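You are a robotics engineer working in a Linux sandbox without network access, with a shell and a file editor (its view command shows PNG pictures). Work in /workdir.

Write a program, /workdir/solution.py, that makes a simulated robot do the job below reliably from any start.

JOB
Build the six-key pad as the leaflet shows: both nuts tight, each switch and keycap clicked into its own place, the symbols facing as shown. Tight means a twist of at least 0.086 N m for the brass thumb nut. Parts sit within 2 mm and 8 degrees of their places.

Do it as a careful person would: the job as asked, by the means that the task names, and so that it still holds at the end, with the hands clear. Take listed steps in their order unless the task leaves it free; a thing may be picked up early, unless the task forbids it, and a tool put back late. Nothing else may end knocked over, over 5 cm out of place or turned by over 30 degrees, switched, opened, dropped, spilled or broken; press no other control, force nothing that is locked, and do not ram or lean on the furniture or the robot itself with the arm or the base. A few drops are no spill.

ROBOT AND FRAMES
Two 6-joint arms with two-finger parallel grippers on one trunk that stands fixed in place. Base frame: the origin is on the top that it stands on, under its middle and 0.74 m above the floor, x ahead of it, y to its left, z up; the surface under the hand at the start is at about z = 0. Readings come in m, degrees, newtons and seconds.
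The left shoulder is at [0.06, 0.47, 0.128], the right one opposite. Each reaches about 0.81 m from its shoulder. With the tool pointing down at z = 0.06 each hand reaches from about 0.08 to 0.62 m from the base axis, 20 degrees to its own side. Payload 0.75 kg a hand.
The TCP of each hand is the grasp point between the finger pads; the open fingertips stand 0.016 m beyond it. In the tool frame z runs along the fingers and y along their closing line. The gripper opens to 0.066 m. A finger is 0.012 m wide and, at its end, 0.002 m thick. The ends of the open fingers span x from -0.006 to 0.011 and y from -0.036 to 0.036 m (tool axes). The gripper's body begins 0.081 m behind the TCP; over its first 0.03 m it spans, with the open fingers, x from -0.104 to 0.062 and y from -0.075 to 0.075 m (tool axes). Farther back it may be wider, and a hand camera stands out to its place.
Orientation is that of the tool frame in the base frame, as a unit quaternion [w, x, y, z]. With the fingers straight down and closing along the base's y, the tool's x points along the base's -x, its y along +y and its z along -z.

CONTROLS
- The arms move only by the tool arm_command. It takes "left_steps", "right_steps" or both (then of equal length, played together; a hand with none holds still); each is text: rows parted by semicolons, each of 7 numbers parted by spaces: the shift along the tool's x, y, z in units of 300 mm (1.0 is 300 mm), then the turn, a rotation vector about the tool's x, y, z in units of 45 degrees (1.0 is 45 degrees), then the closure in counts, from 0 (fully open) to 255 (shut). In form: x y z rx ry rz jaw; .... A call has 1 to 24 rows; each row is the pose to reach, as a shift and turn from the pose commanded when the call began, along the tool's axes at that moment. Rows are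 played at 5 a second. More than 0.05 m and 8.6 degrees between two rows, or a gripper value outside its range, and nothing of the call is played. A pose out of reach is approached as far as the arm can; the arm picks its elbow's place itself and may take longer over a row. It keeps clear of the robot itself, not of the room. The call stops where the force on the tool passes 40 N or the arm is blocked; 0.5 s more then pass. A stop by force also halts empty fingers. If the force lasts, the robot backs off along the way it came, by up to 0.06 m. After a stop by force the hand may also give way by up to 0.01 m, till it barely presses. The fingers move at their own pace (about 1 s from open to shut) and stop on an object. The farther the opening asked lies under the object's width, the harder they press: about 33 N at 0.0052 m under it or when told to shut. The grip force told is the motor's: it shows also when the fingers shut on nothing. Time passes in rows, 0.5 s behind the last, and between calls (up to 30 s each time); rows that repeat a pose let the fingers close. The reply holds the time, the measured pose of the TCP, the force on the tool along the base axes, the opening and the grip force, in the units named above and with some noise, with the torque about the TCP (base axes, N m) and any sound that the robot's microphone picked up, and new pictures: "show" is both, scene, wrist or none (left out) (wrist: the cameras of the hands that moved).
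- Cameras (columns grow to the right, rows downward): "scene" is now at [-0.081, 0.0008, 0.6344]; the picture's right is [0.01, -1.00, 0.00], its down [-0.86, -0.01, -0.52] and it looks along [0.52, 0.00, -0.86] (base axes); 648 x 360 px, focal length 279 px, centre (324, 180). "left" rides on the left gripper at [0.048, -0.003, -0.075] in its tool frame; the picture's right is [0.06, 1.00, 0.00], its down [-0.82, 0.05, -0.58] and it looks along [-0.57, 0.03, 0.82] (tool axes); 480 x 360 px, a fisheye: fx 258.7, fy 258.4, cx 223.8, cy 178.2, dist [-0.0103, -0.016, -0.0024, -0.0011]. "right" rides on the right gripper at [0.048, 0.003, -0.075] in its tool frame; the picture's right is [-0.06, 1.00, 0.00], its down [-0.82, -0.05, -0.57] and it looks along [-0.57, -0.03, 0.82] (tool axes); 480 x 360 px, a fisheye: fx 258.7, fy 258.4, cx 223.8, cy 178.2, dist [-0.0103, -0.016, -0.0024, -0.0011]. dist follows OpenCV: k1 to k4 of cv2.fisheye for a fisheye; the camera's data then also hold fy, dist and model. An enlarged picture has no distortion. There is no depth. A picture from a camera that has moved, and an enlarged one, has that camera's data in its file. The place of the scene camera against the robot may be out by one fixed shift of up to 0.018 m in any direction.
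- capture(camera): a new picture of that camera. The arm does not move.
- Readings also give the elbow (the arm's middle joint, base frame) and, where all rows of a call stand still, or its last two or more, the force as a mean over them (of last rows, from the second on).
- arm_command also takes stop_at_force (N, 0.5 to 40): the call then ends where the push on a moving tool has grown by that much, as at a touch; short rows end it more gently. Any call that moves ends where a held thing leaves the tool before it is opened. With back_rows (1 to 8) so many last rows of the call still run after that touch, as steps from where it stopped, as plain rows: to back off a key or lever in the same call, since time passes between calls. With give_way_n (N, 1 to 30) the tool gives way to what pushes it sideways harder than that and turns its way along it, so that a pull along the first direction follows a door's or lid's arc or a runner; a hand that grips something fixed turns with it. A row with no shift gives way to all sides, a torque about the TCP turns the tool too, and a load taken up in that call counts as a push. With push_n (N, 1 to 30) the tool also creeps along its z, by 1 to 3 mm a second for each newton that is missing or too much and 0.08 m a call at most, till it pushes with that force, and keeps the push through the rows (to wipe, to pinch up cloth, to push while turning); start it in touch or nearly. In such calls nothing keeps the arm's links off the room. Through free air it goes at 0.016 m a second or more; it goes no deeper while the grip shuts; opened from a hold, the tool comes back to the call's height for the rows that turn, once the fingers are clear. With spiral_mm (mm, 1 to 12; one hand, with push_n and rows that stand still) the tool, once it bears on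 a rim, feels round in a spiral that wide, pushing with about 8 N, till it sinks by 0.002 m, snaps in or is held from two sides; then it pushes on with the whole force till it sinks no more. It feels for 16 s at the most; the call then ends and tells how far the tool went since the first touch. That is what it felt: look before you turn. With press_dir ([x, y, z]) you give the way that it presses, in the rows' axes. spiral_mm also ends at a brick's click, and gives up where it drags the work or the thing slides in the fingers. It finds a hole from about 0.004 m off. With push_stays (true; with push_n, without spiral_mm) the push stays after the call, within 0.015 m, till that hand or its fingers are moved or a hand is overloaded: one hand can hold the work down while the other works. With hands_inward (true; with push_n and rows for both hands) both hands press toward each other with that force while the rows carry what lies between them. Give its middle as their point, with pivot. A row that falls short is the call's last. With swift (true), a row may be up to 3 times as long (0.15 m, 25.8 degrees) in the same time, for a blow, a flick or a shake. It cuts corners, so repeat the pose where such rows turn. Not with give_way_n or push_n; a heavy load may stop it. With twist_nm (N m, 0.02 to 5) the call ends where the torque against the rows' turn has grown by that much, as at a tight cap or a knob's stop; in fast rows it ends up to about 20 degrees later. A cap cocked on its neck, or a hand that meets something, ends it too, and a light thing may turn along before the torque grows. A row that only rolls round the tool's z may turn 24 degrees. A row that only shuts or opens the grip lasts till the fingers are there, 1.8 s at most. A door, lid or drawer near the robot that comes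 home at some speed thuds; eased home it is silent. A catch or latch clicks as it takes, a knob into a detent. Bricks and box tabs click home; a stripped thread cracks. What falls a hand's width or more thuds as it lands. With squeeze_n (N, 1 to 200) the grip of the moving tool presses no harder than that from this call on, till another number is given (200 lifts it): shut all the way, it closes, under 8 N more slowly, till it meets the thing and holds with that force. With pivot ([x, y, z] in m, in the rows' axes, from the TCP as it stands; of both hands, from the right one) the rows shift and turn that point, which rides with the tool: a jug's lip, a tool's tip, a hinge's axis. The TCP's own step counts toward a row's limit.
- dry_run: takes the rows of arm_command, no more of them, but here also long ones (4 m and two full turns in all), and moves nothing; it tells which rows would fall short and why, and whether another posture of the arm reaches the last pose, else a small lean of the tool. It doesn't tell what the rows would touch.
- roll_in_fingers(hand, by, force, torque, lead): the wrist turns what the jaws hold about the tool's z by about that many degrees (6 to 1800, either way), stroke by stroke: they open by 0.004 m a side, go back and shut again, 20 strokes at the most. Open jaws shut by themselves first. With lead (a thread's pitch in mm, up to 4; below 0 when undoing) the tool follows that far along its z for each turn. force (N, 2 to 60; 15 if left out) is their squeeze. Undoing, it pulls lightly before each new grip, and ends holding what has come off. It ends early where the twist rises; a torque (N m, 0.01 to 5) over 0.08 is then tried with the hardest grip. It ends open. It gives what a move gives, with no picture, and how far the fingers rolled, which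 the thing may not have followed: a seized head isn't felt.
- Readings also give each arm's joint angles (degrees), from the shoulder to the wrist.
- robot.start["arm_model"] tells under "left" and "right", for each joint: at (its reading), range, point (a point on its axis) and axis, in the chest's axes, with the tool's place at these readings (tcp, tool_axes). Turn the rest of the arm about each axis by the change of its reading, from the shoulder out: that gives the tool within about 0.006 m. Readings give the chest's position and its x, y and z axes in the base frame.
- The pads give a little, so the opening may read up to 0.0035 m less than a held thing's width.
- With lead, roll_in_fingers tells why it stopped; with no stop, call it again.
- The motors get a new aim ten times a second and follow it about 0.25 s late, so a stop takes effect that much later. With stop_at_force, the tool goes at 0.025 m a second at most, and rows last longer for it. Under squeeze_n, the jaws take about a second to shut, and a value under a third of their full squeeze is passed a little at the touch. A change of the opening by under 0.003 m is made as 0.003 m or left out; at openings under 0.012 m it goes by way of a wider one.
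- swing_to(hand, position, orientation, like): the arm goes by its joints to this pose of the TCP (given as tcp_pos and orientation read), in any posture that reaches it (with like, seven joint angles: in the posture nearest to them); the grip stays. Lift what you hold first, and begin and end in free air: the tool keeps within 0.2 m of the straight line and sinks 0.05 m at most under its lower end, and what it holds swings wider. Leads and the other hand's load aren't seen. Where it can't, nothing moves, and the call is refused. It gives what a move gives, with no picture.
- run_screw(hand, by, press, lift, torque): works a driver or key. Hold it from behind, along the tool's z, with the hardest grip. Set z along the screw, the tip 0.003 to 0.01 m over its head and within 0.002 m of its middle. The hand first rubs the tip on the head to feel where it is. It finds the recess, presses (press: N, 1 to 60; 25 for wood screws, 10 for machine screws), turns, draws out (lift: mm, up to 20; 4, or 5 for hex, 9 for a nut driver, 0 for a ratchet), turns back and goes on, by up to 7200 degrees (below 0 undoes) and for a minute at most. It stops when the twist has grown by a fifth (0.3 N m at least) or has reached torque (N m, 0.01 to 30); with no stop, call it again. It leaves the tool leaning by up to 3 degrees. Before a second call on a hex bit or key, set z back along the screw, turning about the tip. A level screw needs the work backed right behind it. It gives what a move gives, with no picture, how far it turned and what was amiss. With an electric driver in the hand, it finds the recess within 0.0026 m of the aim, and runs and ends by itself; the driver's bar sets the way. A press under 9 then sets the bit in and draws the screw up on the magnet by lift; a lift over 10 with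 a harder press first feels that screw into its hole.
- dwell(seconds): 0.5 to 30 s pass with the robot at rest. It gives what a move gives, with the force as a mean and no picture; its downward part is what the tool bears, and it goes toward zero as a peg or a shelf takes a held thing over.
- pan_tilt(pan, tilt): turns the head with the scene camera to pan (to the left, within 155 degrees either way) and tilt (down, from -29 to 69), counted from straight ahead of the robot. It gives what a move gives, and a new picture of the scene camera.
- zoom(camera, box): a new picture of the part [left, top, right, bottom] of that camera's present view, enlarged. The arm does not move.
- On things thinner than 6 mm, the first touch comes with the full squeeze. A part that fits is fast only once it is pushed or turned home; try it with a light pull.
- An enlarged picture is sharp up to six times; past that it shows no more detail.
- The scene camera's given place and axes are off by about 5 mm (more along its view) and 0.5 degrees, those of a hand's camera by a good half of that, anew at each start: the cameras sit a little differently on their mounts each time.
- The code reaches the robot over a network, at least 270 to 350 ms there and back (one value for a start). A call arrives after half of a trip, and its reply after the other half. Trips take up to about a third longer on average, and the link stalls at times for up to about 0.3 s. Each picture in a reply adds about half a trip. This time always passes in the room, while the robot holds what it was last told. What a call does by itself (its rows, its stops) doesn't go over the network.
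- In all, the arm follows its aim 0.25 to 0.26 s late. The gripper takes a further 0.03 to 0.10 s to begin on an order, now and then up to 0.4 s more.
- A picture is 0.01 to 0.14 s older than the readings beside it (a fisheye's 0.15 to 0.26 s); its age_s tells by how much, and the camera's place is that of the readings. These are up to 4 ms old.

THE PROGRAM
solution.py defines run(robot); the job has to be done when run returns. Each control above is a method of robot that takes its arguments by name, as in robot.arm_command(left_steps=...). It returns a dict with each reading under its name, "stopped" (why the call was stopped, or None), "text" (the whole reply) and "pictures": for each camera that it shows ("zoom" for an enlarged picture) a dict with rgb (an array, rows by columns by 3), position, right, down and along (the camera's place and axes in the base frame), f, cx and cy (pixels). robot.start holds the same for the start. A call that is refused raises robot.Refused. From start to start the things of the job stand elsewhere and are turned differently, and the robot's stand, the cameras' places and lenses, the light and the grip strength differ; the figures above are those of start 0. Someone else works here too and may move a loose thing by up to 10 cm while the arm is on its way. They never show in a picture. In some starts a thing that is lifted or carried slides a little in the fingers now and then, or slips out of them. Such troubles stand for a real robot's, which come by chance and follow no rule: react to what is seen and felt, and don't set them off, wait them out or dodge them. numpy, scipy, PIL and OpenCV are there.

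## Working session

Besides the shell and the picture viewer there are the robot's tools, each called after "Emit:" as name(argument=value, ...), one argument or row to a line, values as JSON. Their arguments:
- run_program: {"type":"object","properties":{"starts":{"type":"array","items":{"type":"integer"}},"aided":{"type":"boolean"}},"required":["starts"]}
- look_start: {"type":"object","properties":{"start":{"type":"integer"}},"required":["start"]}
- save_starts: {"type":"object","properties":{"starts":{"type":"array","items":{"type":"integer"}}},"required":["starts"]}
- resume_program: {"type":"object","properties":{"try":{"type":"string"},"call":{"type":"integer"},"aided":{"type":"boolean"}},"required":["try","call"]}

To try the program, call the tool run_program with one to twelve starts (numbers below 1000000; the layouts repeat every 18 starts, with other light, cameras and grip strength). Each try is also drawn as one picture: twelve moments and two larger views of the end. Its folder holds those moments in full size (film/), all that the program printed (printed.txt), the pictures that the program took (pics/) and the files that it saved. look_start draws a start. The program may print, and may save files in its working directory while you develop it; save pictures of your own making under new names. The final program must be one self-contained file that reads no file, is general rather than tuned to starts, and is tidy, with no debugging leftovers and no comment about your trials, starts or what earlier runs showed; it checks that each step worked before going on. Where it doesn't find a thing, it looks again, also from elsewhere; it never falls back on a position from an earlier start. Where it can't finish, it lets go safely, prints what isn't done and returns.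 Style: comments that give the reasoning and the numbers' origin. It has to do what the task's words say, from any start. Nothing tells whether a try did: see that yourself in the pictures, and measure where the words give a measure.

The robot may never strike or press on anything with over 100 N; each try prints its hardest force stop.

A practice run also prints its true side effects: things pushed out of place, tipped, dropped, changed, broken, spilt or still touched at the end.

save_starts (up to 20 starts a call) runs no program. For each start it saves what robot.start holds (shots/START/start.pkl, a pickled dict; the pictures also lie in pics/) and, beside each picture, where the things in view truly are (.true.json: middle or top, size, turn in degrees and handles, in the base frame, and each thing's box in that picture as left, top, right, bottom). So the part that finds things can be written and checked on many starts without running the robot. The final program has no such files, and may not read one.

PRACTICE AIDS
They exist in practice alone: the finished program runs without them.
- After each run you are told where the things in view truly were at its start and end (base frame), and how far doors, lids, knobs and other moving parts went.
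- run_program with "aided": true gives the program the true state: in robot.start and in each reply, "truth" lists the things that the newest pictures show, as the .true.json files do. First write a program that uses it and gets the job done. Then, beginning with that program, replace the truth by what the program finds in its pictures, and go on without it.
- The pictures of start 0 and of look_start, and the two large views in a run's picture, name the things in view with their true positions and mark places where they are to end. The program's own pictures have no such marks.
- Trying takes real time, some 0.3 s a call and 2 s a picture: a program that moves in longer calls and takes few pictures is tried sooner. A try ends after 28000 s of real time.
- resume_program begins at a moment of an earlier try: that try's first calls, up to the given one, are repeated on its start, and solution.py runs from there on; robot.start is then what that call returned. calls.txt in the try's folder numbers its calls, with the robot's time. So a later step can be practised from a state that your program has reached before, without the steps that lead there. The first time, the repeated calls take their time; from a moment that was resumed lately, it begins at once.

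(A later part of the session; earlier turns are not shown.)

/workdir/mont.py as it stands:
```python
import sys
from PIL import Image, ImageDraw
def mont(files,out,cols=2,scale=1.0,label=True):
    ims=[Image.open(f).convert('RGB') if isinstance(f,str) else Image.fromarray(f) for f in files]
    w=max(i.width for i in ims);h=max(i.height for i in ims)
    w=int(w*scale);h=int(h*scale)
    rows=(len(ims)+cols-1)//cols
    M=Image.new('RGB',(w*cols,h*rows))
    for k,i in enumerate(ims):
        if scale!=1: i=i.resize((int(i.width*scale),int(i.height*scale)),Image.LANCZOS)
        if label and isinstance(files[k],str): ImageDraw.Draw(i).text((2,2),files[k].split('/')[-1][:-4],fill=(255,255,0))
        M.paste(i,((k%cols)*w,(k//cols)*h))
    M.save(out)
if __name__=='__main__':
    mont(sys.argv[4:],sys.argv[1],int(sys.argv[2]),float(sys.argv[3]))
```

```bash
cd /workdir; cat src/e_things.py src/i_sight.py; cat dev/trial.py dev/tr.sh
```

```text
from d_arm import *


# ---------------------------------------------------------------- the things of the job

class Trouble(Exception):
    """A step did not work out; the text says what was seen or felt."""


class Thing:
    """Something on the table. `pose` is where it was last seen, and None while it is missing.

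    A part has a `seat` in the pad's frame, and looks the same at so many `turns` about its z.
    """

    def __init__(self, name, shape, seat=None, turns=1):
        self.name, self.shape, self.seat, self.turns = name, shape, seat, turns
        self.pose, self.mounted = None, False
        self.fast = False       # it has clicked in, or has been screwed tight

    def lying(self, x, y, yaw, tilted=0.0, level=0.0):
        T = shift(x, y) @ turn("z", yaw) @ turn("y", tilted)
        return shift(z=level - apply(T, self.shape.corners)[:, 2].min()) @ T

    def like(self, T, other):
        """Of the poses that look the same as T, the one nearest to the other."""
        R = T[:3, :3].T @ other[:3, :3]
        yaw = bearing((R[0, 0] + R[1, 1], R[1, 0] - R[0, 1]))
        return T @ turn("z", yaw - wrap(yaw, 360 / self.turns))

    def facings(self, T):
        """The poses that only a symbol tells from T."""
        return [T]

    def standing(self, T, pad):
        """How far a part at pose T is beside its seat and above it, where that is worst."""
        seat = pad @ self.seat
        moved = apply(inverse(seat) @ self.like(T, seat), self.marks) - self.marks
        return np.linalg.norm(moved[:, :2], axis=1).max(), moved[:, 2].max()

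    def sits(self, T, pad, under):
        aside, height = self.standing(T, pad)
        return aside < 1.8 * MM and -2 * MM < height < under

    def by_seat(self, pad):
        """Whether it was last seen on its seat or just over it."""
        return self.pose is not None and distance(self.pose, pad @ self.seat) < self.entry + 4 * MM


# For each kind of part: its `width` (mm) between the jaws, their `squeeze` (N), and the tilts at
# which it can lie (`rests`). Heights count from its seat: it meets its stud, hole or stem at `entry`
# and is lowered freely to `landing`; under `caught` it has gone in, and under `home` it is all the way.

class Board(Thing):
    """The fingertips may pinch it at `places` (x, y, the jaws' turn, width) and at `depths` (mm)."""

    width, squeeze, rests, home = 32.0, 25, (0.0,), 2.6 * MM      # the nuts draw it down the rest of the way
    marks = rect(150, 16, 0) * MM

    def __init__(self, name, shape, bottom, turns, places, depths):
        super().__init__(name, shape, shift(z=bottom * MM), turns)
        self.entry = (STUD_TOP - bottom) * MM
        self.landing, self.caught = self.entry - 5 * MM, self.entry - 2.5 * MM
        self.places, self.depths = places, depths
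        # The plate looks the same end for end, yet takes switches only one way round. So it is
        # followed from how the kit is laid out, with the boards' fronts toward the robot.
        self.heading = turn("z", -90)


class Piece(Thing):
    """A nut, switch or keycap. `paint` holds points of its faces that bear its colour.

    To seat it, the fingertips reach down to its height `tips`; else they pinch it at its `middle`.
    """

    marks = rect(10, 10, 0) * MM

    def __init__(self, name, shape, seat, turns, colour):
        super().__init__(name, shape, seat, turns)
        self.colour = np.array(colour, float)

    def guesses(self, point, level, tilts):
        """Poses on a level at these tilts, turned every way, with the middle over a point."""
        poses = []
        for tilted in tilts:
            for yaw in range(0, 360 if tilted % 180 else self.repeat, 15):
                T = self.lying(0, 0, yaw, tilted, level)
                poses.append(shift(*(point - apply(T, self.middle))[:2]) @ T)
        return poses


class Nut(Piece):
    width, squeeze, rests, repeat = 18.0, 30, (0.0, 90.0, 180.0), 1
    entry, landing, caught, home = np.array([STUD_TOP - PLATE_TOP, 3.8, 5.0, 0.8]) * MM
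    middle, tips, blank = (0, 0, 7.5 * MM), 4 * MM, nut_shape()
    paint = np.r_[ring(6, NUT_HEIGHT, n=12), ring(9, 8, n=12)] * MM


class Switch(Piece):
    width, squeeze, rests, repeat = 15.0, 25, (101.0, 32.0, 138.0), 90
    entry, landing, caught, home = np.array([4.9, 4.0, 2.3, 1.1]) * MM
    middle, tips, blank = (0, 0, 0.6 * MM), 2.5 * MM, switch_shape()
    paint = np.array([apply(turn("z", a), (7.02, y, 3.9)) for a in range(0, 360, 90) for y in range(-4, 5, 2)]) * MM


class Cap(Piece):
    width, squeeze, rests, repeat = 17.5, 25, (0.0, 96.5, 180.0), 90
    entry, landing, caught, home = np.array([STEM_TOP - HOUSING_TOP, 1.5, 2.5, 1.5]) * MM
    middle, tips, blank = (0, 0, 5.5 * MM), 3 * MM, cap_shape()
    paint = np.r_[rect(12, 12, CAP_HEIGHT), ring(6.5, CAP_HEIGHT, n=4), ring(8.38, 5.5, n=4)] * MM
    face = np.array([(x, y, CAP_HEIGHT + 0.1) for x, y in product(np.linspace(-6, 6, 30), repeat=2)]) * MM

    def __init__(self, name, symbol, seat, turns, colour):
        super().__init__(name, cap_shape(symbol), seat, turns, colour)
        self.ink = np.array([any(cv2.pointPolygonTest(outline[:, :2].astype(np.float32), (x, y), False) > 0
                                 for outline in symbol) for x, y, _ in self.face / MM])

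    def facings(self, T):
        return [T @ turn("z", yaw) for yaw in range(0, 360 // self.turns, 90)]


# Keys from left to right, as in the leaflet, with their colours where the table's grey is 100.
SWITCHES = {"red": (104, 33, 31), "yellow": (114, 94, 28), "blue": (32, 51, 94),
            "brown": (67, 41, 31), "green": (31, 79, 47), "purple": (69, 40, 87)}
CAPS = {"white": (147, 141, 136), "teal": (27, 88, 86), "grey": (75, 76, 77),
        "orange": (137, 73, 30), "black": (27, 28, 27), "pink": (146, 98, 114)}
BRASS = (87, 61, 21)


def kit():
    """The parts in the order of the leaflet's steps, each with its seat in the pad's frame."""
    top = PLATE_TOP * MM
    # The board's tab, from x = -60 to -26, is in the jaws' way but can be pinched itself.
    across, tab = [(x, 0, 0, 32) for x in range(-56, 57, 14)], (-43, 27, 90, 34)
    parts = [Board("circuit board", board_shape(), SEAT_Z, 1, across[3:] + [tab], (-2, -1, 0)),
             Board("switch plate", plate_shape(), SEAT_Z + BOARD_THICK, 2, across, (1.2, 2.4))]
    parts += [Nut(side + " thumb nut", Nut.blank, shift(x * MM, 0, top), 360, BRASS)
              for side, x in zip(("left", "right"), STUD_X)]
    parts += [Switch(name + " switch", Switch.blank, shift(x * MM, 0, top), 4, colour)
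              for (name, colour), x in zip(SWITCHES.items(), KEY_X)]
    parts += [Cap(name + " keycap", SYMBOLS[name], shift(x * MM, 0, top + HOUSING_TOP * MM),
                  {"orange": 4, "black": 2, "pink": 4}.get(name, 1), colour)
              for (name, colour), x in zip(CAPS.items(), KEY_X)]
    return parts


def robot_shape(start):
    """The robot's parts that stand on the table: both arms' feet and the camera's mast."""
    s = Shape().solid(ring(52, 0, n=12), ring(52, 50, n=12)).solid(ring(42, 50, n=12), ring(42, 92, n=12))
    s.solid(ring(21, 92, n=12), ring(24, 400, -70, n=12))
    for side in ("left", "right"):
        x, y, _ = Chain(start, side).points[0] / MM
        s.solid(*(np.r_[rect(204, 90, z, x, y), rect(90, 204, z, x, y)] for z in (0, 20)))
        s.solid(ring(68, 20, x, y, 12), ring(68, 85, x, y, 12))
        s.solid(*(rect(140, 110, z, x - 150, y) for z in (0, 70)))
    return s


class Room:
    """All that is known of the table and the things on it."""

    def __init__(self, start):
        self.robot = Thing("robot", robot_shape(start))
        self.robot.pose = np.eye(4)
        self.leaflet, self.tray = Thing("leaflet", leaflet_shape()), Thing("tray", tray_shape(), turns=2)
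        self.stands = [Thing("stand", stand_shape(), turns=2) for _ in range(2)]
        self.base, self.parts = Thing("base", base_shape()), kit()

    def things(self, *but):
        for part in self.parts:
            if part.mounted and self.base.pose is not None:
                part.pose = self.base.pose @ part.seat
        everything = [self.robot, self.leaflet, self.tray, *self.stands, self.base, *self.parts]
        return [thing for thing in everything if thing.pose is not None and thing not in but]

    def pad(self, base=True, keys=True):
        """The base with what has been mounted on it, as one shape.

        The plate has about 1 mm of play on the studs, so a close look uses the base's edges or those of
        the plate's top and the keys. The layers between would give rows of like-looking edges.
        """
        shape = Shape()
        for part in self.parts:
            if part.mounted:
                shape.add(part.shape, part.seat, edges=keys and not isinstance(part, Nut))
        shape.edges = shape.edges[shape.edges[:, [2, 5]].min(1) > (PLATE_TOP - 0.1) * MM]
        return shape.add(self.base.shape, edges=base)

    def screen(self, point, radius, *but):
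        """What may hide something within `radius` of a point."""
        screen = Shape()
        for thing in self.things(*but):
            if thing.shape.clearance(apply(inverse(thing.pose), [point]))[0] < radius + 0.04:
                screen.add(thing.shape, thing.pose, edges=False)
        return screen

    def clearance(self, points, *but, limit=0.03):
        """How far each point stays from all things but the given ones, up to `limit`."""
        gaps = np.full(len(points), limit)
        for thing in self.things(*but):
            local = apply(inverse(thing.pose), points)
            corners = thing.shape.corners
            close = ((local > corners.min(0) - limit) & (local < corners.max(0) + limit)).all(1)
            if close.any():
                gaps[close] = np.minimum(gaps[close], thing.shape.clearance(local[close]))
        return gaps
from h_plan import *


# ---------------------------------------------------------------- looking closely with a hand's camera

# Shares of a model's edges that a picture confirms: right fits have 0.7 to 1, wrong ones up to 0.5.
GOOD, FAIR = 0.68, 0.52


def vantages(hand, point, turns, aims, margin):
    """For each turn of the hand (yaw, pitch, roll), a free pose from which its camera sees a point.

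    Each aim is a distance, and how far ahead of the fingers' direction the point lies (as a sine).
    """
    for yaw, pitch, roll in turns:
        R = turn("z", bearing(point - hand.shoulder) + yaw) @ DOWN @ turn("y", pitch) @ turn("x", roll)
        for span, ahead in aims:
            goal = shift(*point - apply(R, hand.camera[:3, 3] + span * unit(np.array([-ahead, 0, 0.9])))) @ R
            if hand.joints(goal) is not None and min(hand.clearance([goal], FULL_GAP)) > margin:
                yield goal
                break


def sight_landmark(hand, sightings):
    """Looks at the bare base from all round, and calibrates the arm by what it sees."""
    base, own = hand.room.base, 0
    turns = ((0, 0, 0), (-45, 10, -15), (-100, -10, 15), (-150, 0, 0), (0, -15, 0), (45, -15, 15), (100, 10, -15),
             (150, 0, 10), (20, 20, 0), (-20, 20, 20))
    aims = ((0.18, 0.42), (0.22, 0.42), (0.26, 0.3), (0.26, 0.6), (0.3, 0.8))
    for goal in vantages(hand, apply(base.pose, (0, 0, DECK_Z * MM)), turns, aims, 0.025):
        hand.travel(goal, 0.025)
        picture = hand.look(apply(base.pose, base.shape.corners), 0.03 if own < 3 else 0.015)
        # At first the hand may be off by 12 degrees and some centimetres.
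        yaws, heights, reach = (range(-12, 13, 3), (-0.015, 0, 0.015), 0.04) if own < 3 else ((-3, 0, 3), (0,), 0.015)
        guesses = [shift(z=z) @ swivel(base.pose, yaw) for yaw in yaws for z in heights]
        fit = search_closely(picture, base.shape, guesses, reach, 2.5 * MM, near(0.03, 10),
                             hand.screen(base.pose[:3, 3], 0.1, base), 5)
        if fit.share > FAIR:
            own += 1
            sightings.append(Sighting(hand, hand.q, base, picture, fit))
            calibrate(sightings)
        if own == 8:
            break
    if own < 2:
        raise Trouble(f"the {hand.side} camera does not find the base")


def best_fit(picture, shape, stages, screen):
    """Searches in stages, each of guesses, reach and prior, till a fit is good. None if none is fair."""
    best = None
    for guesses, reach, prior in stages:
        fit = search_closely(picture, shape, guesses, reach, max(0.45 * MM, shape.radius / 80), prior, screen,
                             min(3 + len(guesses) // 8, 16))
        if best is None or fit.share > min(best.share + 0.08, GOOD):
            best = fit
        if best.share > GOOD:
            break
    return best if best.share > FAIR and best.count > 25 else None


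def symbol_match(picture, cap, T, screen):
    """How well the shades on a cap's top follow its symbol: over 0.9 for the right facing, else under 0.65."""
    points, eye = apply(T, cap.face), picture.pose[:3, 3]
    seen = picture.inside(picture.project(points)) & ~screen.hides(points, eye)
    if seen.mean() < 0.6 or unit(eye - points[0]) @ T[:3, 2] < 0.2:
        return 0.0
    shade, ink = picture.smooth[pixels_of(picture, points[seen])].mean(1), cap.ink[seen]
    return abs(unit(shade - shade.mean()) @ unit(ink - ink.mean()))


def find_part(picture, part, known, stages, screen):
    """A part's pose, or None. Where no symbol tells how it is turned, it is taken to be about as `known`."""
    fit = best_fit(picture, part.shape, [([facing for T in guesses for facing in part.facings(T)], reach, prior)
                                         for guesses, reach, prior in stages], screen)
    if fit is None:
        return None
    facings = sorted((part.like(T, known) for T in part.facings(fit.pose)), key=partial(angle, known))
    return max(facings, key=lambda T: max(0.75, symbol_match(picture, part, T, screen))) if facings[1:] else facings[0]


def sight_loose(hand, part, reach):
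    """Finds a part that lies within `reach` of where it was, though maybe on another side."""
    T = part.pose
    picture = hand.look(apply(T, part.shape.corners), reach + 2 * MM)
    if isinstance(part, Board):
        stages = [([shift(z=z * MM) @ swivel(T, yaw) @ turn("x", roll) for z in (-4, 0, 4) for yaw in yaws for roll in rolls],
                   reach, near(5 * MM, 5)) for yaws, rolls in (((-2, 0, 2), (0,)), (range(-8, 9, 2), (-12, 0, 12)))]
    else:
        middle, level = apply(T, part.middle), max(0.0, apply(T, part.shape.corners)[:, 2].min())
        stages = [([swivel(T, yaw) for yaw in (-7, 0, 7)], reach, resting(1.5 * MM, 2)),
                  (part.guesses(middle, level, part.rests), reach + 4 * MM, resting(2 * MM, 3)),
                  (part.guesses(middle, level, range(0, 180, 15)), reach + 4 * MM, near(6 * MM, 15))]
    found = find_part(picture, part, T, stages, hand.screen(T[:3, 3], part.shape.radius, part))
    if found is None or apply(found, part.shape.corners)[:, 2].min() < -4 * MM:
        raise Trouble("it is not where it was last seen")
    part.pose = found


def sight_held(hand):
    """Finds how the held part sits in the fingers: it can slide, tip about the closing line, or square up."""
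    part, T = hand.held, hand.pose @ hand.grasp
    picture = hand.look(apply(T, part.shape.corners), 6 * MM)
    step = 3 if isinstance(part, Board) else 6

    def tipped(steps):
        return [hand.pose @ shift(z=-2 * MM) @ turn("y", step * i) @ shift(z=2 * MM) @ hand.grasp for i in steps]

    stages = [(tipped((-1, 0, 1)), 3 * MM, near(3 * MM, 8)),
              (tipped(range(-12, 13)) + [swivel(T, step * i) for i in range(-5, 6)], 8 * MM, near(5 * MM, 12))]
    found = find_part(picture, part, T, stages, hand.screen(T[:3, 3], part.shape.radius, part))
    if found is None:
        raise Trouble("it does not show between the fingers")
    part.pose, hand.grasp = found, inverse(hand.pose) @ found


def pad_screen(hand):
    room = hand.room
    return hand.screen(room.base.pose[:3, 3], 0.12, room.base, *(part for part in room.parts if part.mounted))


def sight_whole(hand):
    """Looks for a pad that may have moved by some centimetres, in a view that takes in its ends."""
    base = hand.room.base
    guesses = [shift(x, y) @ swivel(base.pose, yaw)
               for x, y in product((-0.02, 0, 0.02), repeat=2) for yaw in range(-24, 25, 4)]
    fit = search(hand.look_wide(), hand.room.pad(), guesses, 0.012, 1.5 * MM, resting(MM, 0.3), pad_screen(hand), 6)
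    if fit.share > GOOD:
        base.pose = flat(fit.pose)


def sight_pad(hand, part):
    """The pad's pose as it shows around a part's seat; the base slides at a touch."""
    room, plated = hand.room, hand.room.parts[1].mounted
    for again in (False, True):
        seat = room.base.pose @ part.seat
        picture = hand.look(apply(seat, part.shape.corners), 35 * MM)
        fit = best_fit(picture, room.pad(base=not plated), [([room.base.pose], 3 * MM, resting(MM, 0.3))], pad_screen(hand))
        # All keys look alike from close by, so after a larger shift this might be the next one.
        if fit is not None and (again or fit.share > 0.8 * plated and distance(fit.pose @ part.seat, seat) < 2.5 * MM):
            break
        if again:
            raise Trouble("the pad does not show around its seat")
        sight_whole(hand)
    if plated and isinstance(part, Nut):        # its stud belongs to the base
        play = near(np.array([0.6, 0.6, 0.05]) * MM, (0.03, 0.03, 0.4))
        fit = refine(picture, room.pad(keys=False), fit.pose, partial(play, fit.pose), (6, 4, 3, 2), pad_screen(hand))
    room.base.pose = flat(fit.pose)
    return fit.pose


def sight_layers(hand):
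    """The move that would bring the plate's holes over those of the circuit board under it."""
    (board, plate), rings = hand.room.parts[:2], rings_shape(KEY_X)
    under = sight_pad(hand, plate) @ board.seat
    picture = hand.look(apply(under, rings.edges[:, :3]), 6 * MM)
    play = near(np.array([3, 3, 0.02]) * MM, (0.02, 0.02, 1))
    fit = best_fit(picture, rings, [([swivel(under, yaw) for yaw in (-0.6, 0, 0.6)], 3.5 * MM, play)],
                   hand.screen(under[:3, 3], 0.06, hand.room.base, board))
    if fit is None:
        raise Trouble("the circuit board does not show through the plate")
    return fit.pose @ inverse(under)


def sight_both(hand):
    """Finds the held part and the pad from one place, so that the camera's errors cancel."""
    sight_held(hand)
    return sight_pad(hand, hand.held)


def sight_seated(hand, part):
    """Finds a part on or just over its seat, and returns the pad's pose as seen from the same place."""
    part.mounted, part.pose = False, hand.room.base.pose @ part.seat
    pad = sight_pad(hand, part)
    guesses = [shift(z=z) @ pad @ part.seat for z in np.linspace(0, part.entry, 3)]
    picture = hand.look(apply(guesses[1], part.shape.corners), 8 * MM)
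    found = find_part(picture, part, guesses[0], [(guesses[:1], 2 * MM, near(2 * MM, 3)), (guesses, 5 * MM, near(4 * MM, 8))],
                      hand.screen(part.pose[:3, 3], part.shape.radius, part))
    if found is None:
        raise Trouble("it does not show at its seat")
    part.pose = found
    return pad
"""dev wrapper: logs every step of src/k_job.py into trace.txt and saves overlays"""
import sys,time,traceback,os,pickle,builtins
sys.path.insert(0,'/workdir/dev')
SRC=os.environ.get('SRC','/workdir/src')
from dv import *
import k_job,j_skills,i_sight,h_plan,g_hand,f_survey
from k_job import *
MODS=[k_job,j_skills,i_sight,h_plan,g_hand,f_survey]
F=None; S={'n':0,'t':0,'pic':0,'depth':0,'truth':{}}
def L(*a):
    F.write('[%4d %6.1f] '%(S['n'],S['t'])+'  '*S['depth']+' '.join(str(x) for x in a)+'\n'); F.flush()
class Spy:
    def __init__(s,robot): s._r=robot; s.start=robot.start; s.Refused=robot.Refused
    def __getattr__(s,name):
        def f(**k):
            if S['t']>S.get('limit',1e9) or S.get('troubles',0)>S.get('most',99) or os.path.exists('/workdir/dev/STOP'): S['limit']=1e9; S['most']=99; raise Enough()
            try: r=getattr(s._r,name)(**k)
            except s.Refused as e: L('REFUSED',name,e); raise
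            S['n']+=1; S['t']=r.get('time',S['t'])
            if 'left_wrist_force' in r: S['last']=r
            t=r.get('truth')
            if t:
                S['now']=t if isinstance(t,list) else t['things']
                for x in S['now']: S['truth'][x['name']]=x
            extra=[l for l in r.get('text','').split('\n') if l and not l.startswith(('time','left_','right_','chest','head ','head_','left joints','right joints'))] if name not in('zoom','capture','pan_tilt') else [l for l in r.get('text','').split('\n') if l.startswith('heard')]
            if name=='dry_run': S['dry']=S.get('dry',0)+1; extra=[]
            if extra: L('*',name,[e.replace('; the commanded pose is now the measured one','') for e in extra])
            return r
        return f
def patch(name,after=None,before=None):
    orig=getattr(k_job,name)
    def f(*a,**k):
        if before: before(*a,**k)
        S['depth']+=1
        try: r=orig(*a,**k)
        finally: S['depth']-=1
        if after: after(r,*a,**k)
        return r
    for m in MODS:
        if hasattr(m,name): setattr(m,name,f)
def method(cls,name,after=None,before=None,indent=1):
    orig=getattr(cls,name)
    def f(*a,**k):
        if before: before(*a,**k)
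        S['depth']+=indent
        try: r=orig(*a,**k)
        finally: S['depth']-=indent
        if after: after(r,*a,**k)
        return r
    setattr(cls,name,f)
def overlay(pic,shape,T,screen):
    S['pic']+=1; os.makedirs('ov',exist_ok=True)
    im=pic.rgb if T is None else draw(pic,shape,T,screen=screen,step=6)
    cv2.imwrite('ov/%03d.jpg'%S['pic'],im[...,::-1],[cv2.IMWRITE_JPEG_QUALITY,85]); return S['pic']
def fit_done(r,pic,shape,stages,screen):
    S['lastpic']=pic
    S['fit']='ov%d %s'%(overlay(pic,shape,r.pose if r else stages[0][0][0],screen),'%.2f/%d'%(r.share,r.count) if r else 'NONE')
    if r is None or r.share<.68: L('LOW',S['fit'])
    p=copy.copy(pic); p.rgb=p.smooth=None
    pickle.dump((S['n'],p,shape,[(g,re) for g,re,_ in stages[:2]],screen,r),open('ov/%03d.pkl'%S['pic'],'wb'))
def frc(h): r=S['last']; return 'F%s Tz%.2f gap%.1f'%(r[h.side+'_wrist_force'],r[h.side+'_wrist_torque'][2],h.gap)
def off(part,pad): seat=pad@part.seat; return '%s aside %.2f h %.2f'%(show(inverse(seat)@part.like(part.pose,seat)),*(x*1e3 for x in part.standing(part.pose,pad)))
def true(p): return [(t['name'][-5:],t['centre'],t['yaw'],t['tilt']) for t in S.get('now',[]) if t['name'] in('keypad base','keypad circuit board','switch plate')]
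def keep(key): return lambda h,*a,**k: S.__setitem__(key,{'T':a[0].pose if a and hasattr(a[0],'shape') else None,'G':h.grasp,'B':h.room.base.pose})
def col(p):
    if not isinstance(p,Piece): return ''
    pic=S['lastpic']; med=np.median(pic.smooth.reshape(-1,3)[::7],axis=0)+1
    c=colour_seen(pic,np.broadcast_to(med,pic.smooth.shape),p,p.pose); return 'colour %s med %s misfit %.1f'%(c.round(0),med.round(0),colour_misfit(c,p.colour))
class Enough(BaseException): pass
def number(): return int(os.getcwd().rstrip('/').split('start')[-1].split('/')[0]) if 'start' in os.getcwd() else -1
def install():
    patch('best_fit',fit_done)
    patch('sight_loose',lambda r,h,p,re:L('loose',S['fit'],show(inverse(S['a']['T'])@p.pose),'at',p.pose[:3,3]*1e3,'tilt %.0f'%tilt(p.pose),col(p),S.pop('sym','')),keep('a'))
    patch('sight_held',lambda r,h,*a:L('held',S['fit'],show(inverse(S['b']['G'])@h.grasp),'gap %.1f'%h.gap,S.pop('sym','')),keep('b'))
    patch('sight_pad',lambda r,h,p:L('pad',S['fit'],show(inverse(S['c']['B']@p.seat)@r@p.seat)),keep('c'))
    patch('sight_layers',lambda r,h:L('LAYERS',S['fit'],show(inverse(h.room.base.pose)@r@h.room.base.pose)[[0,1,5]]))
    patch('sight_whole',lambda r,h:L('whole',show(inverse(S['d']['B'])@h.room.base.pose)),keep('d'))
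    patch('sight_both',lambda r,h:L('both',off(h.held,r),frc(h)))
    patch('sight_seated',lambda r,h,p:L('seated',p.name,S['fit'],off(p,r),true(p) if isinstance(p,Board) else ''))
    patch('symbol_match',lambda r,*a:S.setdefault('sym',[]).append(round(float(r),2)))
    patch('choose_grasp',lambda g,H,p:L('grasp',None if g is None else '%s %s %.1f open %.0f %s'%(g.hand.side,g.purpose,g.cost,g.opening,g.tool[:3,3]*1e3),'dry %d'%S.pop('dry') if 'dry' in S else ''))
    patch('choose_spot',lambda T,H,h,rest:L('spot',T[:3,3]*1e3,rest))
    patch('close_on',lambda r,h,*a:L('closed',frc(h)))
    patch('free_roll',lambda r,*a:L('roll range',r))
    patch('stroke',lambda r,h,d,s,tw:L('stroke',round(d),s,tw,r,'spin %.0f'%h.spin,frc(h)))
    patch('click_home',lambda r,h:L('click',h.held.fast,frc(h)))
    patch('calibrate',lambda r,s:L('cal',len(s),r[-1].round(1),'max',r.max().round(1),[c.chain.offsets for c in {s[-1].camera} if hasattr(c,'chain')]))
    method(Hand,'settle',lambda r,h,g,*a,**k:L('settle',show(inverse(g)@h.pose)))
    method(Hand,'press',lambda r,h,g,*a,**k:L('press',a,frc(h),((h.pose[:3,3]-g[:3,3])*1e3)))
    method(Hand,'travel',lambda r,h,g,*a,**k:L('travel',h.side,g[:3,3]*1e3,h.q.round(0)))
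    method(Hand,'find_fingers',lambda r,h:L('fingers',h.camera[:3,3]*1e3))
    method(Job,'advance',None,lambda j,p:L('=====',p.name,'cpu %.0f'%time.process_time()))
    method(Job,'survey',lambda r,j,**k:L('survey missing',[t.name for t in [j.room.base,j.room.tray,*j.room.stands,*j.room.parts] if t.pose is None],'base',None if j.room.base.pose is None else show(j.room.base.pose)))
    method(Job,'free_hands',None,lambda j:L('free hands'))
    method(Job,'hunt',None,lambda j,t:L('hunt',t.name))
    method(Job,'look_over',None,lambda j:L('look over'))
    method(Job,'__init__',lambda r,j,robot:S.__setitem__('job',j))
    def say(*a): S['troubles']=S.get('troubles',0)+1; L('PRINT',*a); builtins.print('%.0fs'%S['t'],*[str(x)[:150] for x in a])
    k_job.print=say
def main(robot,body=None,limit=1e9,most=99):
    S.update(limit=limit,most=most)
    global F; F=open('trace.txt','w'); install(); t0=time.time(); R=Spy(robot)
    try: (body or k_job.run)(R)
    except Enough: L('ENOUGH'); print('stopped early; mounted',sum(p.mounted for p in S['job'].room.parts))
    except Exception: L(traceback.format_exc()); print(traceback.format_exc()[-600:])
    S.update(limit=1e9,most=99); t=robot.capture(camera='scene').get('truth'); pickle.dump(t if isinstance(t,list) or t is None else t['things'],open('truth_end.pkl','wb'))
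    print('sim %.0f s, real %.0f s, cpu %.0f s, calls %d'%(S['t'],time.time()-t0,time.process_time(),S['n']))
#!/bin/bash
# tr.sh run start pattern before [after] [max]
f=/workdir/runs/$(printf %03d $((10#$1)))_start$2/trace.txt
grep -v " cal \|travel" $f | cut -c1-170 | grep -m${6:-1} -B$4 -A${5:-0} -- "$3" | sed 's/  */ /g'
```

```bash
cd /workdir; ls runs/039_start102 runs/039_start102/film; dev/tr.sh 39 102 "pad does not show" 70 6 1
```

```text
runs/039_start102:
calls.txt
film
film.png
ov
pics
printed.txt
solution.py
trace.txt
truth_end.pkl

runs/039_start102/film:
00_0s.png
01_99s.png
02_256s.png
03_496s.png
04_857s.png
05_1308s.png
06_1980s.png
07_2451s.png
08_2868s.png
09_3353s.png
10_3646s.png
11_3903s.png
[2049 3238.3] grasp left seat 2.4 open 30 [0. 0. 3.87] 
[2054 3262.3] loose ov385 0.94/318 [ 0.61 5.31 0.3 0.01 0.11 -0.02] at [168.73 -3.15 32.55] tilt 0 colour [197. 105. 55.] med [88. 89. 77.] misfit 1.7 
[2054 3262.3] grasp right seat 2.0 open 30 [0. 0. 3.87] 
[2059 3278.5] loose ov386 0.86/294 [ 0.88 0.29 0.01 0.47 0.04 -0.04] at [167.89 -3.53 32.56] tilt 1 colour [377. 192. 80.] med [57. 64. 61.] misfit 4.0 
[2059 3278.5] grasp right seat 2.1 open 30 [0. 0. 3.87] 
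[2061 3278.5] whole [0.33 1.73 0. 0. 0. 0.38]
[2062 3278.5] LOW ov388 0.61/596
[2062 3278.5] pad ov388 0.61/596 [ 0.54 1.78 0.27 0.09 -0.01 0.02]
[2062 3278.5] ===== black keycap cpu 502
[2062 3278.5] grasp left seat 4.8 open 30 [0. 0. 3.87] 
[2066 3300.8] loose ov389 0.89/269 [ 2.02 5.19 0.26 -0.01 -0.15 -0.2 ] at [148.42 -5.24 32.51] tilt 0 colour [70. 69. 61.] med [55. 61. 70.] misfit 3.7 [0.93, 0.14]
[2066 3300.8] grasp right seat 2.7 open 30 [0. 0. 3.87] 
[2070 3313.8] loose ov390 0.79/282 [-0.35 0.48 -0.08 0.57 0.2 -0.02] at [148.82 -5.68 32.43] tilt 1 colour [81. 79. 71.] med [53. 59. 68.] misfit 4.2 [0.95, 0.15]
[2070 3313.8] grasp right seat 2.5 open 30 [0. 0. 3.87] 
[2072 3313.8] whole [-0.42 -0.38 0. 0. 0. 0.36]
[2073 3313.8] pad ov392 0.73/504 [-0.23 -0.31 0.4 0.07 -0.01 -0.02]
[2073 3313.8] ===== pink keycap cpu 513
[2073 3313.8] grasp right seat 3.0 open 30 [0. 0. 3.87] 
[2076 3327.9] loose ov393 0.88/305 [ 2.3 5.21 0.61 0.43 -0.28 -0.55] at [129.25 -7.36 32.86] tilt 1 colour [222. 190. 212.] med [92. 74. 82.] misfit 2.9 
[2076 3327.9] grasp right seat 0.2 open 30 [0. 0. 3.] 
[2077 3327.9] pad ov394 0.84/447 [ 0.22 -1.41 0.04 0.1 0. -0.02]
[2077 3327.9] look over
[2080 3338.2] LOW ov395 0.66/337
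[2081 3338.2] whole [-1.81 0.1 0. 0. 0. 0. ]
[2082 3338.2] LOW ov396 0.62/312
[2082 3338.2] pad ov396 0.62/312 [-3.26 -2.5 -0.01 -0.04 0.04 0.23]
[2083 3338.2] seated left thumb nut ov397 0.73/103 [-0.38 0.3 0.99 -0.47 0.32 0.17] aside 0.51 h 1.06 
[2085 3338.2] whole [ 0.78 0.13 0. 0. 0. -0.14]
[2086 3338.2] pad ov399 0.69/169 [ 1.65 -1.52 0.22 -0.02 0.01 0.21]
[2087 3338.2] LOW ov400 NONE
[2088 3338.2] LOW ov401 NONE
[2089 3338.2] whole [-0.83 0.41 0. 0. 0. -0.14]
[2090 3338.2] LOW ov402 NONE
[2091 3338.2] LOW ov403 NONE
[2092 3338.2] whole [ 0.08 -1.01 0. 0. 0. -0. ]
[2093 3338.2] LOW ov404 NONE
[2094 3338.2] LOW ov405 NONE
[2095 3338.2] whole [0. 0. 0. 0. 0. 0.]
[2096 3338.2] LOW ov406 NONE
[2097 3338.2] LOW ov407 NONE
[2098 3338.2] whole [0. 0. 0. 0. 0. 0.]
[2099 3338.2] LOW ov408 NONE
[2100 3338.2] LOW ov409 NONE
[2101 3338.2] whole [0. 0. 0. 0. 0. 0.]
[2102 3338.2] LOW ov410 NONE
[2103 3338.2] LOW ov411 NONE
[2104 3338.2] whole [0. 0. 0. 0. 0. 0.]
[2105 3338.2] LOW ov412 NONE
[2105 3338.2] ===== right thumb nut cpu 559
[2105 3338.2] grasp right seat 0.1 open 30 [2.94 1.7 4. ] 
[2108 3398.7] loose ov413 0.80/218 [ 2.2 3.14 -0.21 0.07 -0.3 0.26] at [103.1 -11.38 25.39] tilt 0 colour [108. 105. 39.] med [90. 74. 80.] misfit 2.4 
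[2108 3398.7] grasp right seat 0.1 open 30 [2.94 1.7 4. ] 
[2109 3398.7] LOW ov414 0.52/164
[2110 3398.7] whole [ 1.48 6.91 0. 0. 0. -0.49]
[2111 3398.7] LOW ov415 0.52/158
[2111 3398.7] pad ov415 0.52/158 [ 1.12 6.6 0.02 0. 0. -0.18]
[2111 3398.7] ===== white keycap cpu 569
[2111 3398.7] grasp right seat 2.0 open 30 [0. 0. 3.] 
[2114 3413.3] loose ov416 0.92/312 [0.7 4.4 0.01 0.13 0.45 0.23] at [224.64 2.87 32.26] tilt 0 colour [298. 173. 187.] med [ 68. 120. 110.] misfit 3.3 [0.98, 0.2, 
[2114 3413.3] grasp right seat 1.9 open 30 [0. 0. 3.87] 
[2116 3413.3] whole [-1.62 -1. 0. 0. 0. 0.03]
[2117 3413.3] pad ov418 0.70/450 [-3.22 -1.24 0.27 -0. 0.05 -0.16]
[2120 3426.3] loose ov419 0.80/414 [ 0.3 -0.47 0.32 -1.88 -0.3 0.19] at [224.29 3.3 32.58] tilt 2 colour [143. 134. 130.] med [125. 139. 141.] misfit 0.2 [0.96,
[2128 3437.5] settle [-0.61 0.1 0.03 -0.12 -0.09 -0.04]
[2129 3439.3] closed F[-1.7, -1.6, 0.0] Tz0.03 gap16.2
[2132 3442.5] held ov420 0.94/403 [-0.6 0.17 -0.78 1.31 5.55 -0.89] gap 15.8 [0.9, 0.17, 0.21, 0.35]
[2135 3446.6] held ov421 0.96/406 [-0.38 -0.03 -0.42 -0.09 4.81 -0.17] gap 15.8 [0.92, 0.16, 0.22, 0.34]
[2136 3446.6] LOW ov422 NONE
[2137 3446.6] whole [0. 0. 0. 0. 0. 0.]
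[2138 3446.6] LOW ov423 NONE
[2138 3446.6] PRINT The white keycap: the pad does not show around its seat.
[2138 3446.6] free hands
[2139 3456.8] spot [ 230. -100. 0.] 0.0
[2142 3462.9] held ov424 0.88/417 [ 0.55 -0.16 0.16 -0.37 -2.15 -1.99] gap 16.2 [0.68, 0.01, 0.16, 0.26]
[2145 3468.6] * arm_command ['stops so far: 1, the hardest at 43 N', 'stopped in row 2 (right hand): the force on the tool passed its limit at 43 N (the readings are 
[2146 3470.1] * arm_command ['stops so far: 1, the hardest at 43 N', "stopped in row 3 (right hand): the force on the tool changed by as much as was asked; the commande
[2147 3471.6] * arm_command ['stops so far: 1, the hardest at 43 N']
```

```bash
cd /workdir; dev/tr.sh 39 102 "pad does not show" 175 0 1 | head -106
```

```text
[1938 2957.3] loose ov332 0.78/217 [ 1.83 2.99 -0.33 0.09 -0.17 0.48] at [103.04 -11.29 25.27] tilt 0 colour [109. 107. 40.] med [87. 71. 75.] misfit 2.5 
[1938 2957.3] grasp right seat 0.1 open 30 [2.94 1.7 4. ] 
[1939 2957.3] LOW ov333 0.53/119
[1940 2957.3] whole [-2.28 7.74 0. 0. 0. -0.48]
[1941 2957.3] LOW ov334 0.55/146
[1941 2957.3] pad ov334 0.55/146 [-2.63 7.29 0.05 0. 0. -0.17]
[1941 2957.3] ===== white keycap cpu 360
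[1941 2957.3] grasp right seat 1.8 open 30 [0. 0. 3.] 
[1944 2971.3] loose ov335 0.92/312 [0.37 4.17 0.34 0.39 0.33 0.41] at [224.58 2.66 32.59] tilt 1 colour [343. 168. 180.] med [ 59. 123. 114.] misfit 4.4 [0.98, 0.2, 
[1944 2971.3] grasp right seat 1.8 open 30 [0. 0. 3.87] 
[1946 2971.3] whole [ 0.5 -0.06 0. 0. 0. 0.05]
[1947 2971.3] pad ov337 0.73/461 [ 1.06 -0.35 0.28 0. 0.05 -0.18]
[1947 2971.3] ===== teal keycap cpu 368
[1947 2971.3] grasp right seat 3.3 open 30 [0. 0. 3.87] 
[1950 2984.5] loose ov338 0.83/288 [1.36 3.46 0.58 0.46 0.08 0.29] at [205.65 0.66 32.83] tilt 0 colour [ 74. 112. 107.] med [ 56. 130. 139.] misfit 2.1 [0.99, 0.65,
[1950 2984.5] grasp right seat 2.2 open 30 [0. 0. 3.87] 
[1952 2984.5] whole [-0.35 0.06 0. 0. 0. 0.35]
[1953 2984.5] pad ov340 0.69/531 [-0.26 -0.33 0.42 0.07 0.06 -0.02]
[1953 2984.5] ===== grey keycap cpu 376
[1953 2984.5] grasp right seat 2.5 open 30 [0. 0. 3.] 
[1956 2997.2] loose ov341 0.76/323 [ 1.51 3.25 0.54 0.38 -0.07 0.09] at [186.59 -1.23 32.79] tilt 0 colour [163. 103. 160.] med [ 64. 112. 77.] misfit 3.6 [0.97,
[1956 2997.2] grasp right seat 1.8 open 30 [0. 0. 3.87] 
[1958 2997.2] whole [-0.09 -0.43 0. 0. 0. 0.35]
[1959 2997.2] pad ov343 0.78/602 [-0.04 -1.09 -0.55 0.07 0.02 0.03]
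[1959 2997.2] ===== orange keycap cpu 384
[1959 2997.2] grasp left seat 1.9 open 30 [0. 0. 3.87] 
[1964 3020.2] loose ov344 0.95/243 [-0.1 4.69 0.19 -0.1 -0.1 -0.01] at [168.78 -2.95 32.44] tilt 0 colour [215. 109. 48.] med [81. 81. 79.] misfit 1.8 
[1964 3020.2] grasp right seat 1.8 open 30 [0. 0. 3.87] 
[1969 3035.3] loose ov345 0.94/321 [ 1.15 0.36 -0.07 0.26 0.21 -0.02] at [167.68 -3.44 32.37] tilt 0 colour [379. 194. 73.] med [54. 60. 63.] misfit 4.0 
[1969 3035.3] grasp right seat 1.8 open 30 [0. 0. 3.87] 
[1971 3035.3] whole [0.41 1.68 0. 0. 0. 0.31]
[1972 3035.3] pad ov347 0.72/558 [ 0.63 1.58 0.22 0.14 -0.01 0.02]
[1972 3035.3] ===== black keycap cpu 395
[1972 3035.3] grasp left seat 3.3 open 30 [0. 0. 3.87] 
[1976 3057.2] loose ov348 0.92/269 [ 1.14 5.2 0.15 0.05 -0.08 -0.29] at [148.44 -5.21 32.4 ] tilt 0 colour [70. 67. 60.] med [53. 60. 70.] misfit 3.6 [0.94, 0.15]
[1976 3057.2] grasp right seat 1.9 open 30 [0. 0. 3.87] 
[1980 3070.0] loose ov349 0.79/311 [-0.33 0.34 0.11 0.29 0.15 0.08] at [148.81 -5.51 32.51] tilt 0 colour [82. 79. 72.] med [54. 60. 68.] misfit 4.3 [0.96, 0.15]
[1980 3070.0] grasp right seat 1.9 open 30 [0. 0. 3.87] 
[1981 3070.0] pad ov350 0.82/489 [-0.47 -0.74 0.33 0.03 0.01 -0.01]
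[1981 3070.0] ===== pink keycap cpu 401
[1981 3070.0] grasp left seat 1.8 open 30 [0. 0. 3.] 
[1986 3088.4] loose ov351 0.88/261 [-0.29 5.19 0.14 0.06 -0.19 -0.5 ] at [130.98 -7.12 32.39] tilt 0 colour [203. 128. 148.] med [ 90. 95. 105.] misfit 1.3 
[1986 3088.4] grasp right seat 0.2 open 30 [0. 0. 3.] 
[1991 3103.7] loose ov352 0.86/345 [1.53 0.54 0.37 0.34 0.08 0.05] at [129.51 -7.81 32.77] tilt 0 colour [260. 207. 217.] med [84. 74. 85.] misfit 2.8 
[1991 3103.7] grasp right seat 0.2 open 30 [0. 0. 3.] 
[1992 3103.7] pad ov353 0.83/438 [-0.46 0.23 -0.63 0.03 0.04 -0.02]
[1992 3103.7] look over
[1995 3112.6] LOW ov354 0.67/329
[1996 3112.6] whole [-1.21 -0.89 0. 0. 0. -0.05]
[1997 3112.6] LOW ov355 0.65/316
[1997 3112.6] pad ov355 0.65/316 [-2.56 -3.2 -0.12 -0.04 0.03 0.14]
[1998 3112.6] seated left thumb nut ov356 0.72/124 [-0.25 0.46 1.23 -0.45 0.36 0.11] aside 0.53 h 1.30 
[1999 3112.6] LOW ov357 0.68/166
[2000 3112.6] whole [ 0.82 0.17 0. 0. 0. -0.08]
[2001 3112.6] LOW ov358 0.67/157
[2001 3112.6] pad ov358 0.67/157 [ 1.81 -1.68 0.2 -0.02 0.01 0.22]
[2002 3112.6] LOW ov359 NONE
[2003 3112.6] LOW ov360 NONE
[2004 3112.6] whole [-1.21 0.67 0. 0. 0. -0.13]
[2005 3112.6] LOW ov361 NONE
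[2006 3112.6] LOW ov362 NONE
[2007 3112.6] whole [ 0.23 -1.05 0. 0. 0. -0.04]
[2008 3112.6] LOW ov363 NONE
[2009 3112.6] LOW ov364 NONE
[2010 3112.6] whole [ 0.22 -0.82 0. 0. 0. -0.08]
[2011 3112.6] LOW ov365 NONE
[2012 3112.6] LOW ov366 NONE
[2013 3112.6] whole [0. 0. 0. 0. 0. 0.]
[2014 3112.6] LOW ov367 NONE
[2015 3112.6] LOW ov368 NONE
[2016 3112.6] whole [0. 0. 0. 0. 0. 0.]
[2017 3112.6] LOW ov369 NONE
[2018 3112.6] LOW ov370 NONE
[2019 3112.6] whole [0. 0. 0. 0. 0. 0.]
[2020 3112.6] LOW ov371 NONE
[2020 3112.6] ===== right thumb nut cpu 451
[2020 3112.6] grasp right seat 0.1 open 30 [2.94 1.7 4. ] 
[2023 3177.4] loose ov372 0.79/218 [ 2.21 3.25 -0.02 0.36 -0.02 -0.43] at [103.19 -11.46 25.58] tilt 0 colour [108. 106. 40.] med [91. 74. 78.] misfit 2.5 
[2023 3177.4] grasp right seat 0.1 open 30 [2.94 1.7 4. ] 
[2024 3177.4] LOW ov373 0.53/169
[2025 3177.4] whole [ 1.25 7.06 0. 0. 0. -0.21]
[2026 3177.4] LOW ov374 0.54/162
[2026 3177.4] pad ov374 0.54/162 [ 0.95 6.94 0.39 -0. -0.03 0.12]
[2026 3177.4] ===== white keycap cpu 463
[2026 3177.4] grasp left seat 2.2 open 30 [0. 0. 3.87] 
[2030 3199.5] loose ov375 0.87/324 [0.39 4.6 0.4 0.22 0.02 0.32] at [224.91 2.72 32.65] tilt 0 colour [248. 166. 170.] med [ 79. 120. 118.] misfit 2.4 [0.99, 0.21,
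[2030 3199.5] grasp right seat 2.0 open 30 [0. 0. 3.87] 
[2034 3212.1] loose ov376 0.82/320 [ 0.36 -0.36 0.1 -1.26 0.12 0.1 ] at [224.51 3.04 32.74] tilt 1 colour [256. 165. 169.] med [ 81. 130. 126.] misfit 2.7 [0.98,
[2034 3212.1] grasp right seat 2.1 open 30 [0. 0. 3.87] 
[2036 3212.1] whole [ 1. -0.07 0. 0. 0. 0.09]
[2037 3212.1] LOW ov378 0.68/394
[2037 3212.1] pad ov378 0.68/394 [ 1.14 -0.34 0.52 0.01 0.06 -0.18]
[2037 3212.1] ===== teal keycap cpu 474
[2037 3212.1] grasp right seat 3.7 open 30 [0. 0. 3.87] 
[2040 3226.0] loose ov379 0.93/291 [2.25 3.5 0.62 0.38 0.03 0.18] at [205.33 0.86 32.87] tilt 0 colour [ 73. 111. 107.] med [ 55. 130. 138.] misfit 2.0 [0.99, 0.65,
[2040 3226.0] grasp right seat 2.7 open 30 [0. 0. 3.87] 
[2042 3226.0] whole [-0.06 -0.52 0. 0. 0. 0.3 ]
[2043 3226.0] pad ov381 0.73/514 [-0.18 -1.03 -0.62 0.07 0.04 -0.08]
[2043 3226.0] ===== grey keycap cpu 481
[2043 3226.0] grasp right seat 3.4 open 30 [0. 0. 3.87] 
[2046 3238.3] loose ov382 0.80/328 [1.87 4.33 0.68 0.36 0.11 0.07] at [186.56 -1.02 32.93] tilt 0 colour [131. 102. 161.] med [ 79. 112. 77.] misfit 3.2 [0.98, 0.22,
[2046 3238.3] grasp right seat 2.2 open 30 [0. 0. 3.87] 
[2048 3238.3] whole [0.12 0.26 0. 0. 0. 0.44]
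[2049 3238.3] pad ov384 0.75/577 [-0.09 -0.31 -0.44 0.14 -0.02 0.03]
[2049 3238.3] ===== orange keycap cpu 490
[2049 3238.3] grasp left seat 2.4 open 30 [0. 0. 3.87] 
```

```bash
cd /workdir; d=runs/039_start102/ov; python mont.py pics/a.png 4 0.8 $d/395.jpg $d/396.jpg $d/399.jpg $d/400.jpg $d/401.jpg $d/403.jpg $d/414.jpg $d/422.jpg
```

```text
(no output)
```

View /workdir/pics/a.png

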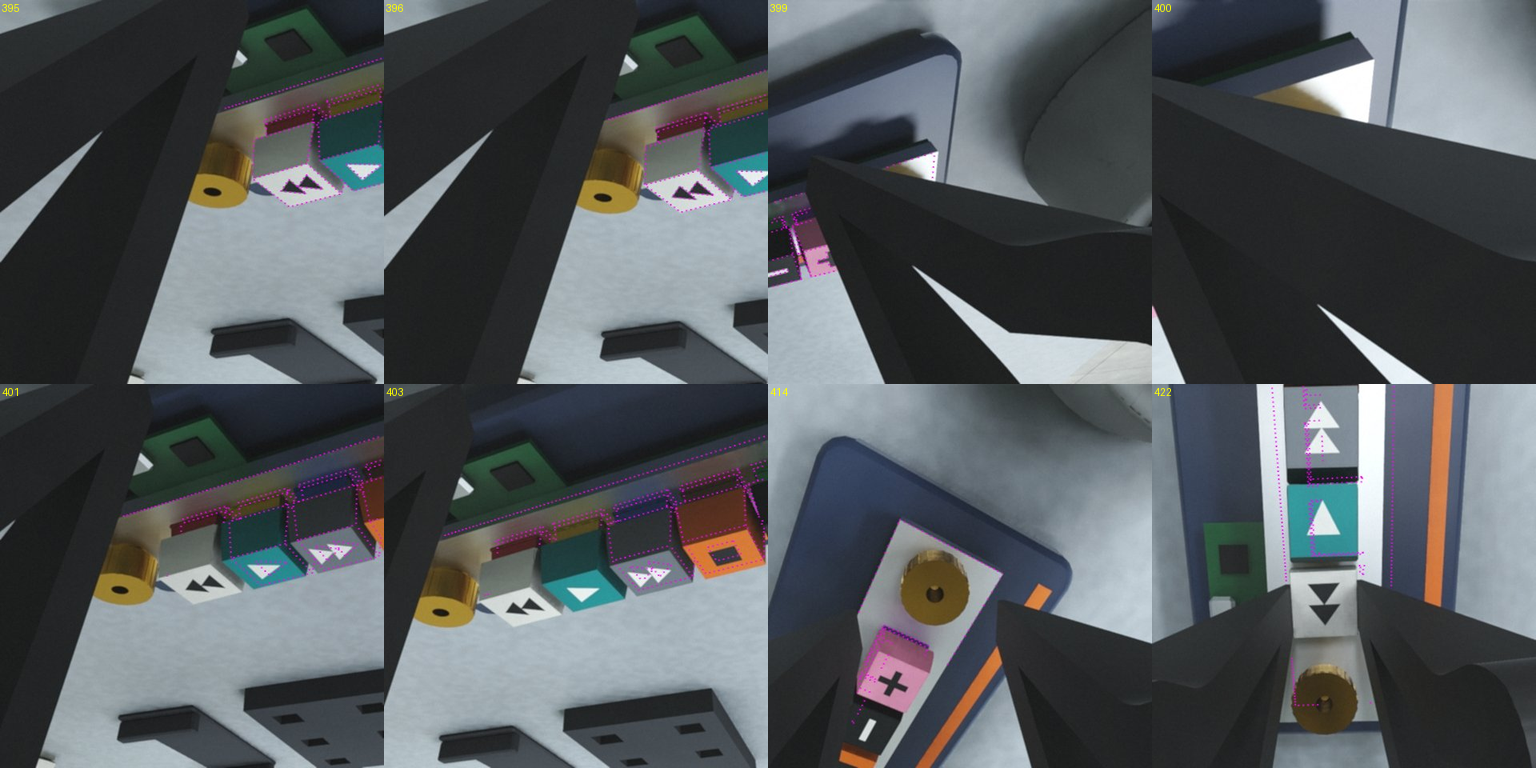

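```bash
cd /workdir; for s in 100 101 102 104 105 106 107 109 111 113 114 117; do echo "== $s: $(grep -c '=====' runs/039_start$s/trace.txt) steps; first look over: $(grep -m1 'look over' runs/039_start$s/trace.txt)"; grep PRINT runs/039_start$s/trace.txt | cut -c1-110 | head -4; done
```

```text
== 100: 43 steps; first look over: [1665 2581.8] look over
[1615 2521.3] PRINT The pink keycap: stopped in row 11 (left hand): the held thing left the tool; the commande
[1652 2574.2] PRINT The pink keycap: the fingers do not get round it.
[1765 2778.9] PRINT The pink keycap: there is no place to put it down.
[1813 2852.3] PRINT The pink keycap: there is no place to put it down.
== 101: 27 steps; first look over: [1505 2454.4] look over
[1580 2641.4] PRINT The pad is built.
== 102: 51 steps; first look over: [1906 2880.8] look over
[1612 2442.8] PRINT The grey keycap: the fingers do not get round it.
[1702 2580.2] PRINT The orange keycap: the fingers do not get round it.
[2138 3446.6] PRINT The white keycap: the pad does not show around its seat.
[2188 3530.9] PRINT The white keycap: it is not home.
== 104: 45 steps; first look over: [1626 2582.1] look over
[ 151  253.2] PRINT The circuit board: a straight move leaves the arm's reach.
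[1857 3069.8] PRINT The orange keycap: the pad does not show around its seat.
[1911 3158.9] PRINT The orange keycap: it is not home.
[1950 3228.2] PRINT The green switch: neither hand can get at it.
== 105: 48 steps; first look over: [1553 2393.7] look over
== 106: 28 steps; first look over: [1842 3031.0] look over
[1609 2668.0] PRINT The orange keycap: it does not go in.
[1877 3105.4] PRINT The pad is built.
== 107: 27 steps; first look over: [1446 2326.4] look over
[1595 2654.8] PRINT The pad is built.
== 109: 21 steps; first look over: [1053 1687.5] look over
[1030 1651.1] PRINT The brown switch: stopped in row 1 (left hand): the held thing left the tool; the commande
[1045 1675.5] PRINT The brown switch: neither hand can get at it.
[1071 1725.1] PRINT The brown switch: neither hand can get at it.
[1096 1781.1] PRINT The brown switch: row 1 steps farther than a row can; nothing moved.
== 111: 14 steps; first look over: [ 679 1098.8] look over
[ 151  252.2] PRINT The switch plate: stopped in row 2 (right hand): the held thing left the tool; the command
[ 630 1044.0] PRINT The red switch: the fingers do not get round it.
[ 666 1091.2] PRINT The red switch: the fingers do not get round it.
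[ 709 1150.8] PRINT The red switch: the fingers do not get round it.
== 113: 17 steps; first look over: [ 140  231.9] look over
[ 123  221.0] PRINT The switch plate: a pose is out of reach.
[ 133  231.9] PRINT The switch plate: a pose is out of reach.
[ 144  252.6] PRINT The switch plate: a pose is out of reach.
[ 154  262.5] PRINT The switch plate: a pose is out of reach.
== 114: 34 steps; first look over: [1465 2312.9] look over
[1594 2600.3] PRINT The pad is built.
== 117: 10 steps; first look over: [ 409  585.4] look over
[ 128  219.7] PRINT The switch plate: stopped in row 4 (right hand): the held thing left the tool; the command
[ 359  528.8] PRINT The left thumb nut: the fingers do not get round it.
[ 396  578.7] PRINT The left thumb nut: the fingers do not get round it.
[ 491  707.9] PRINT The left thumb nut: the fingers do not get round it.
```

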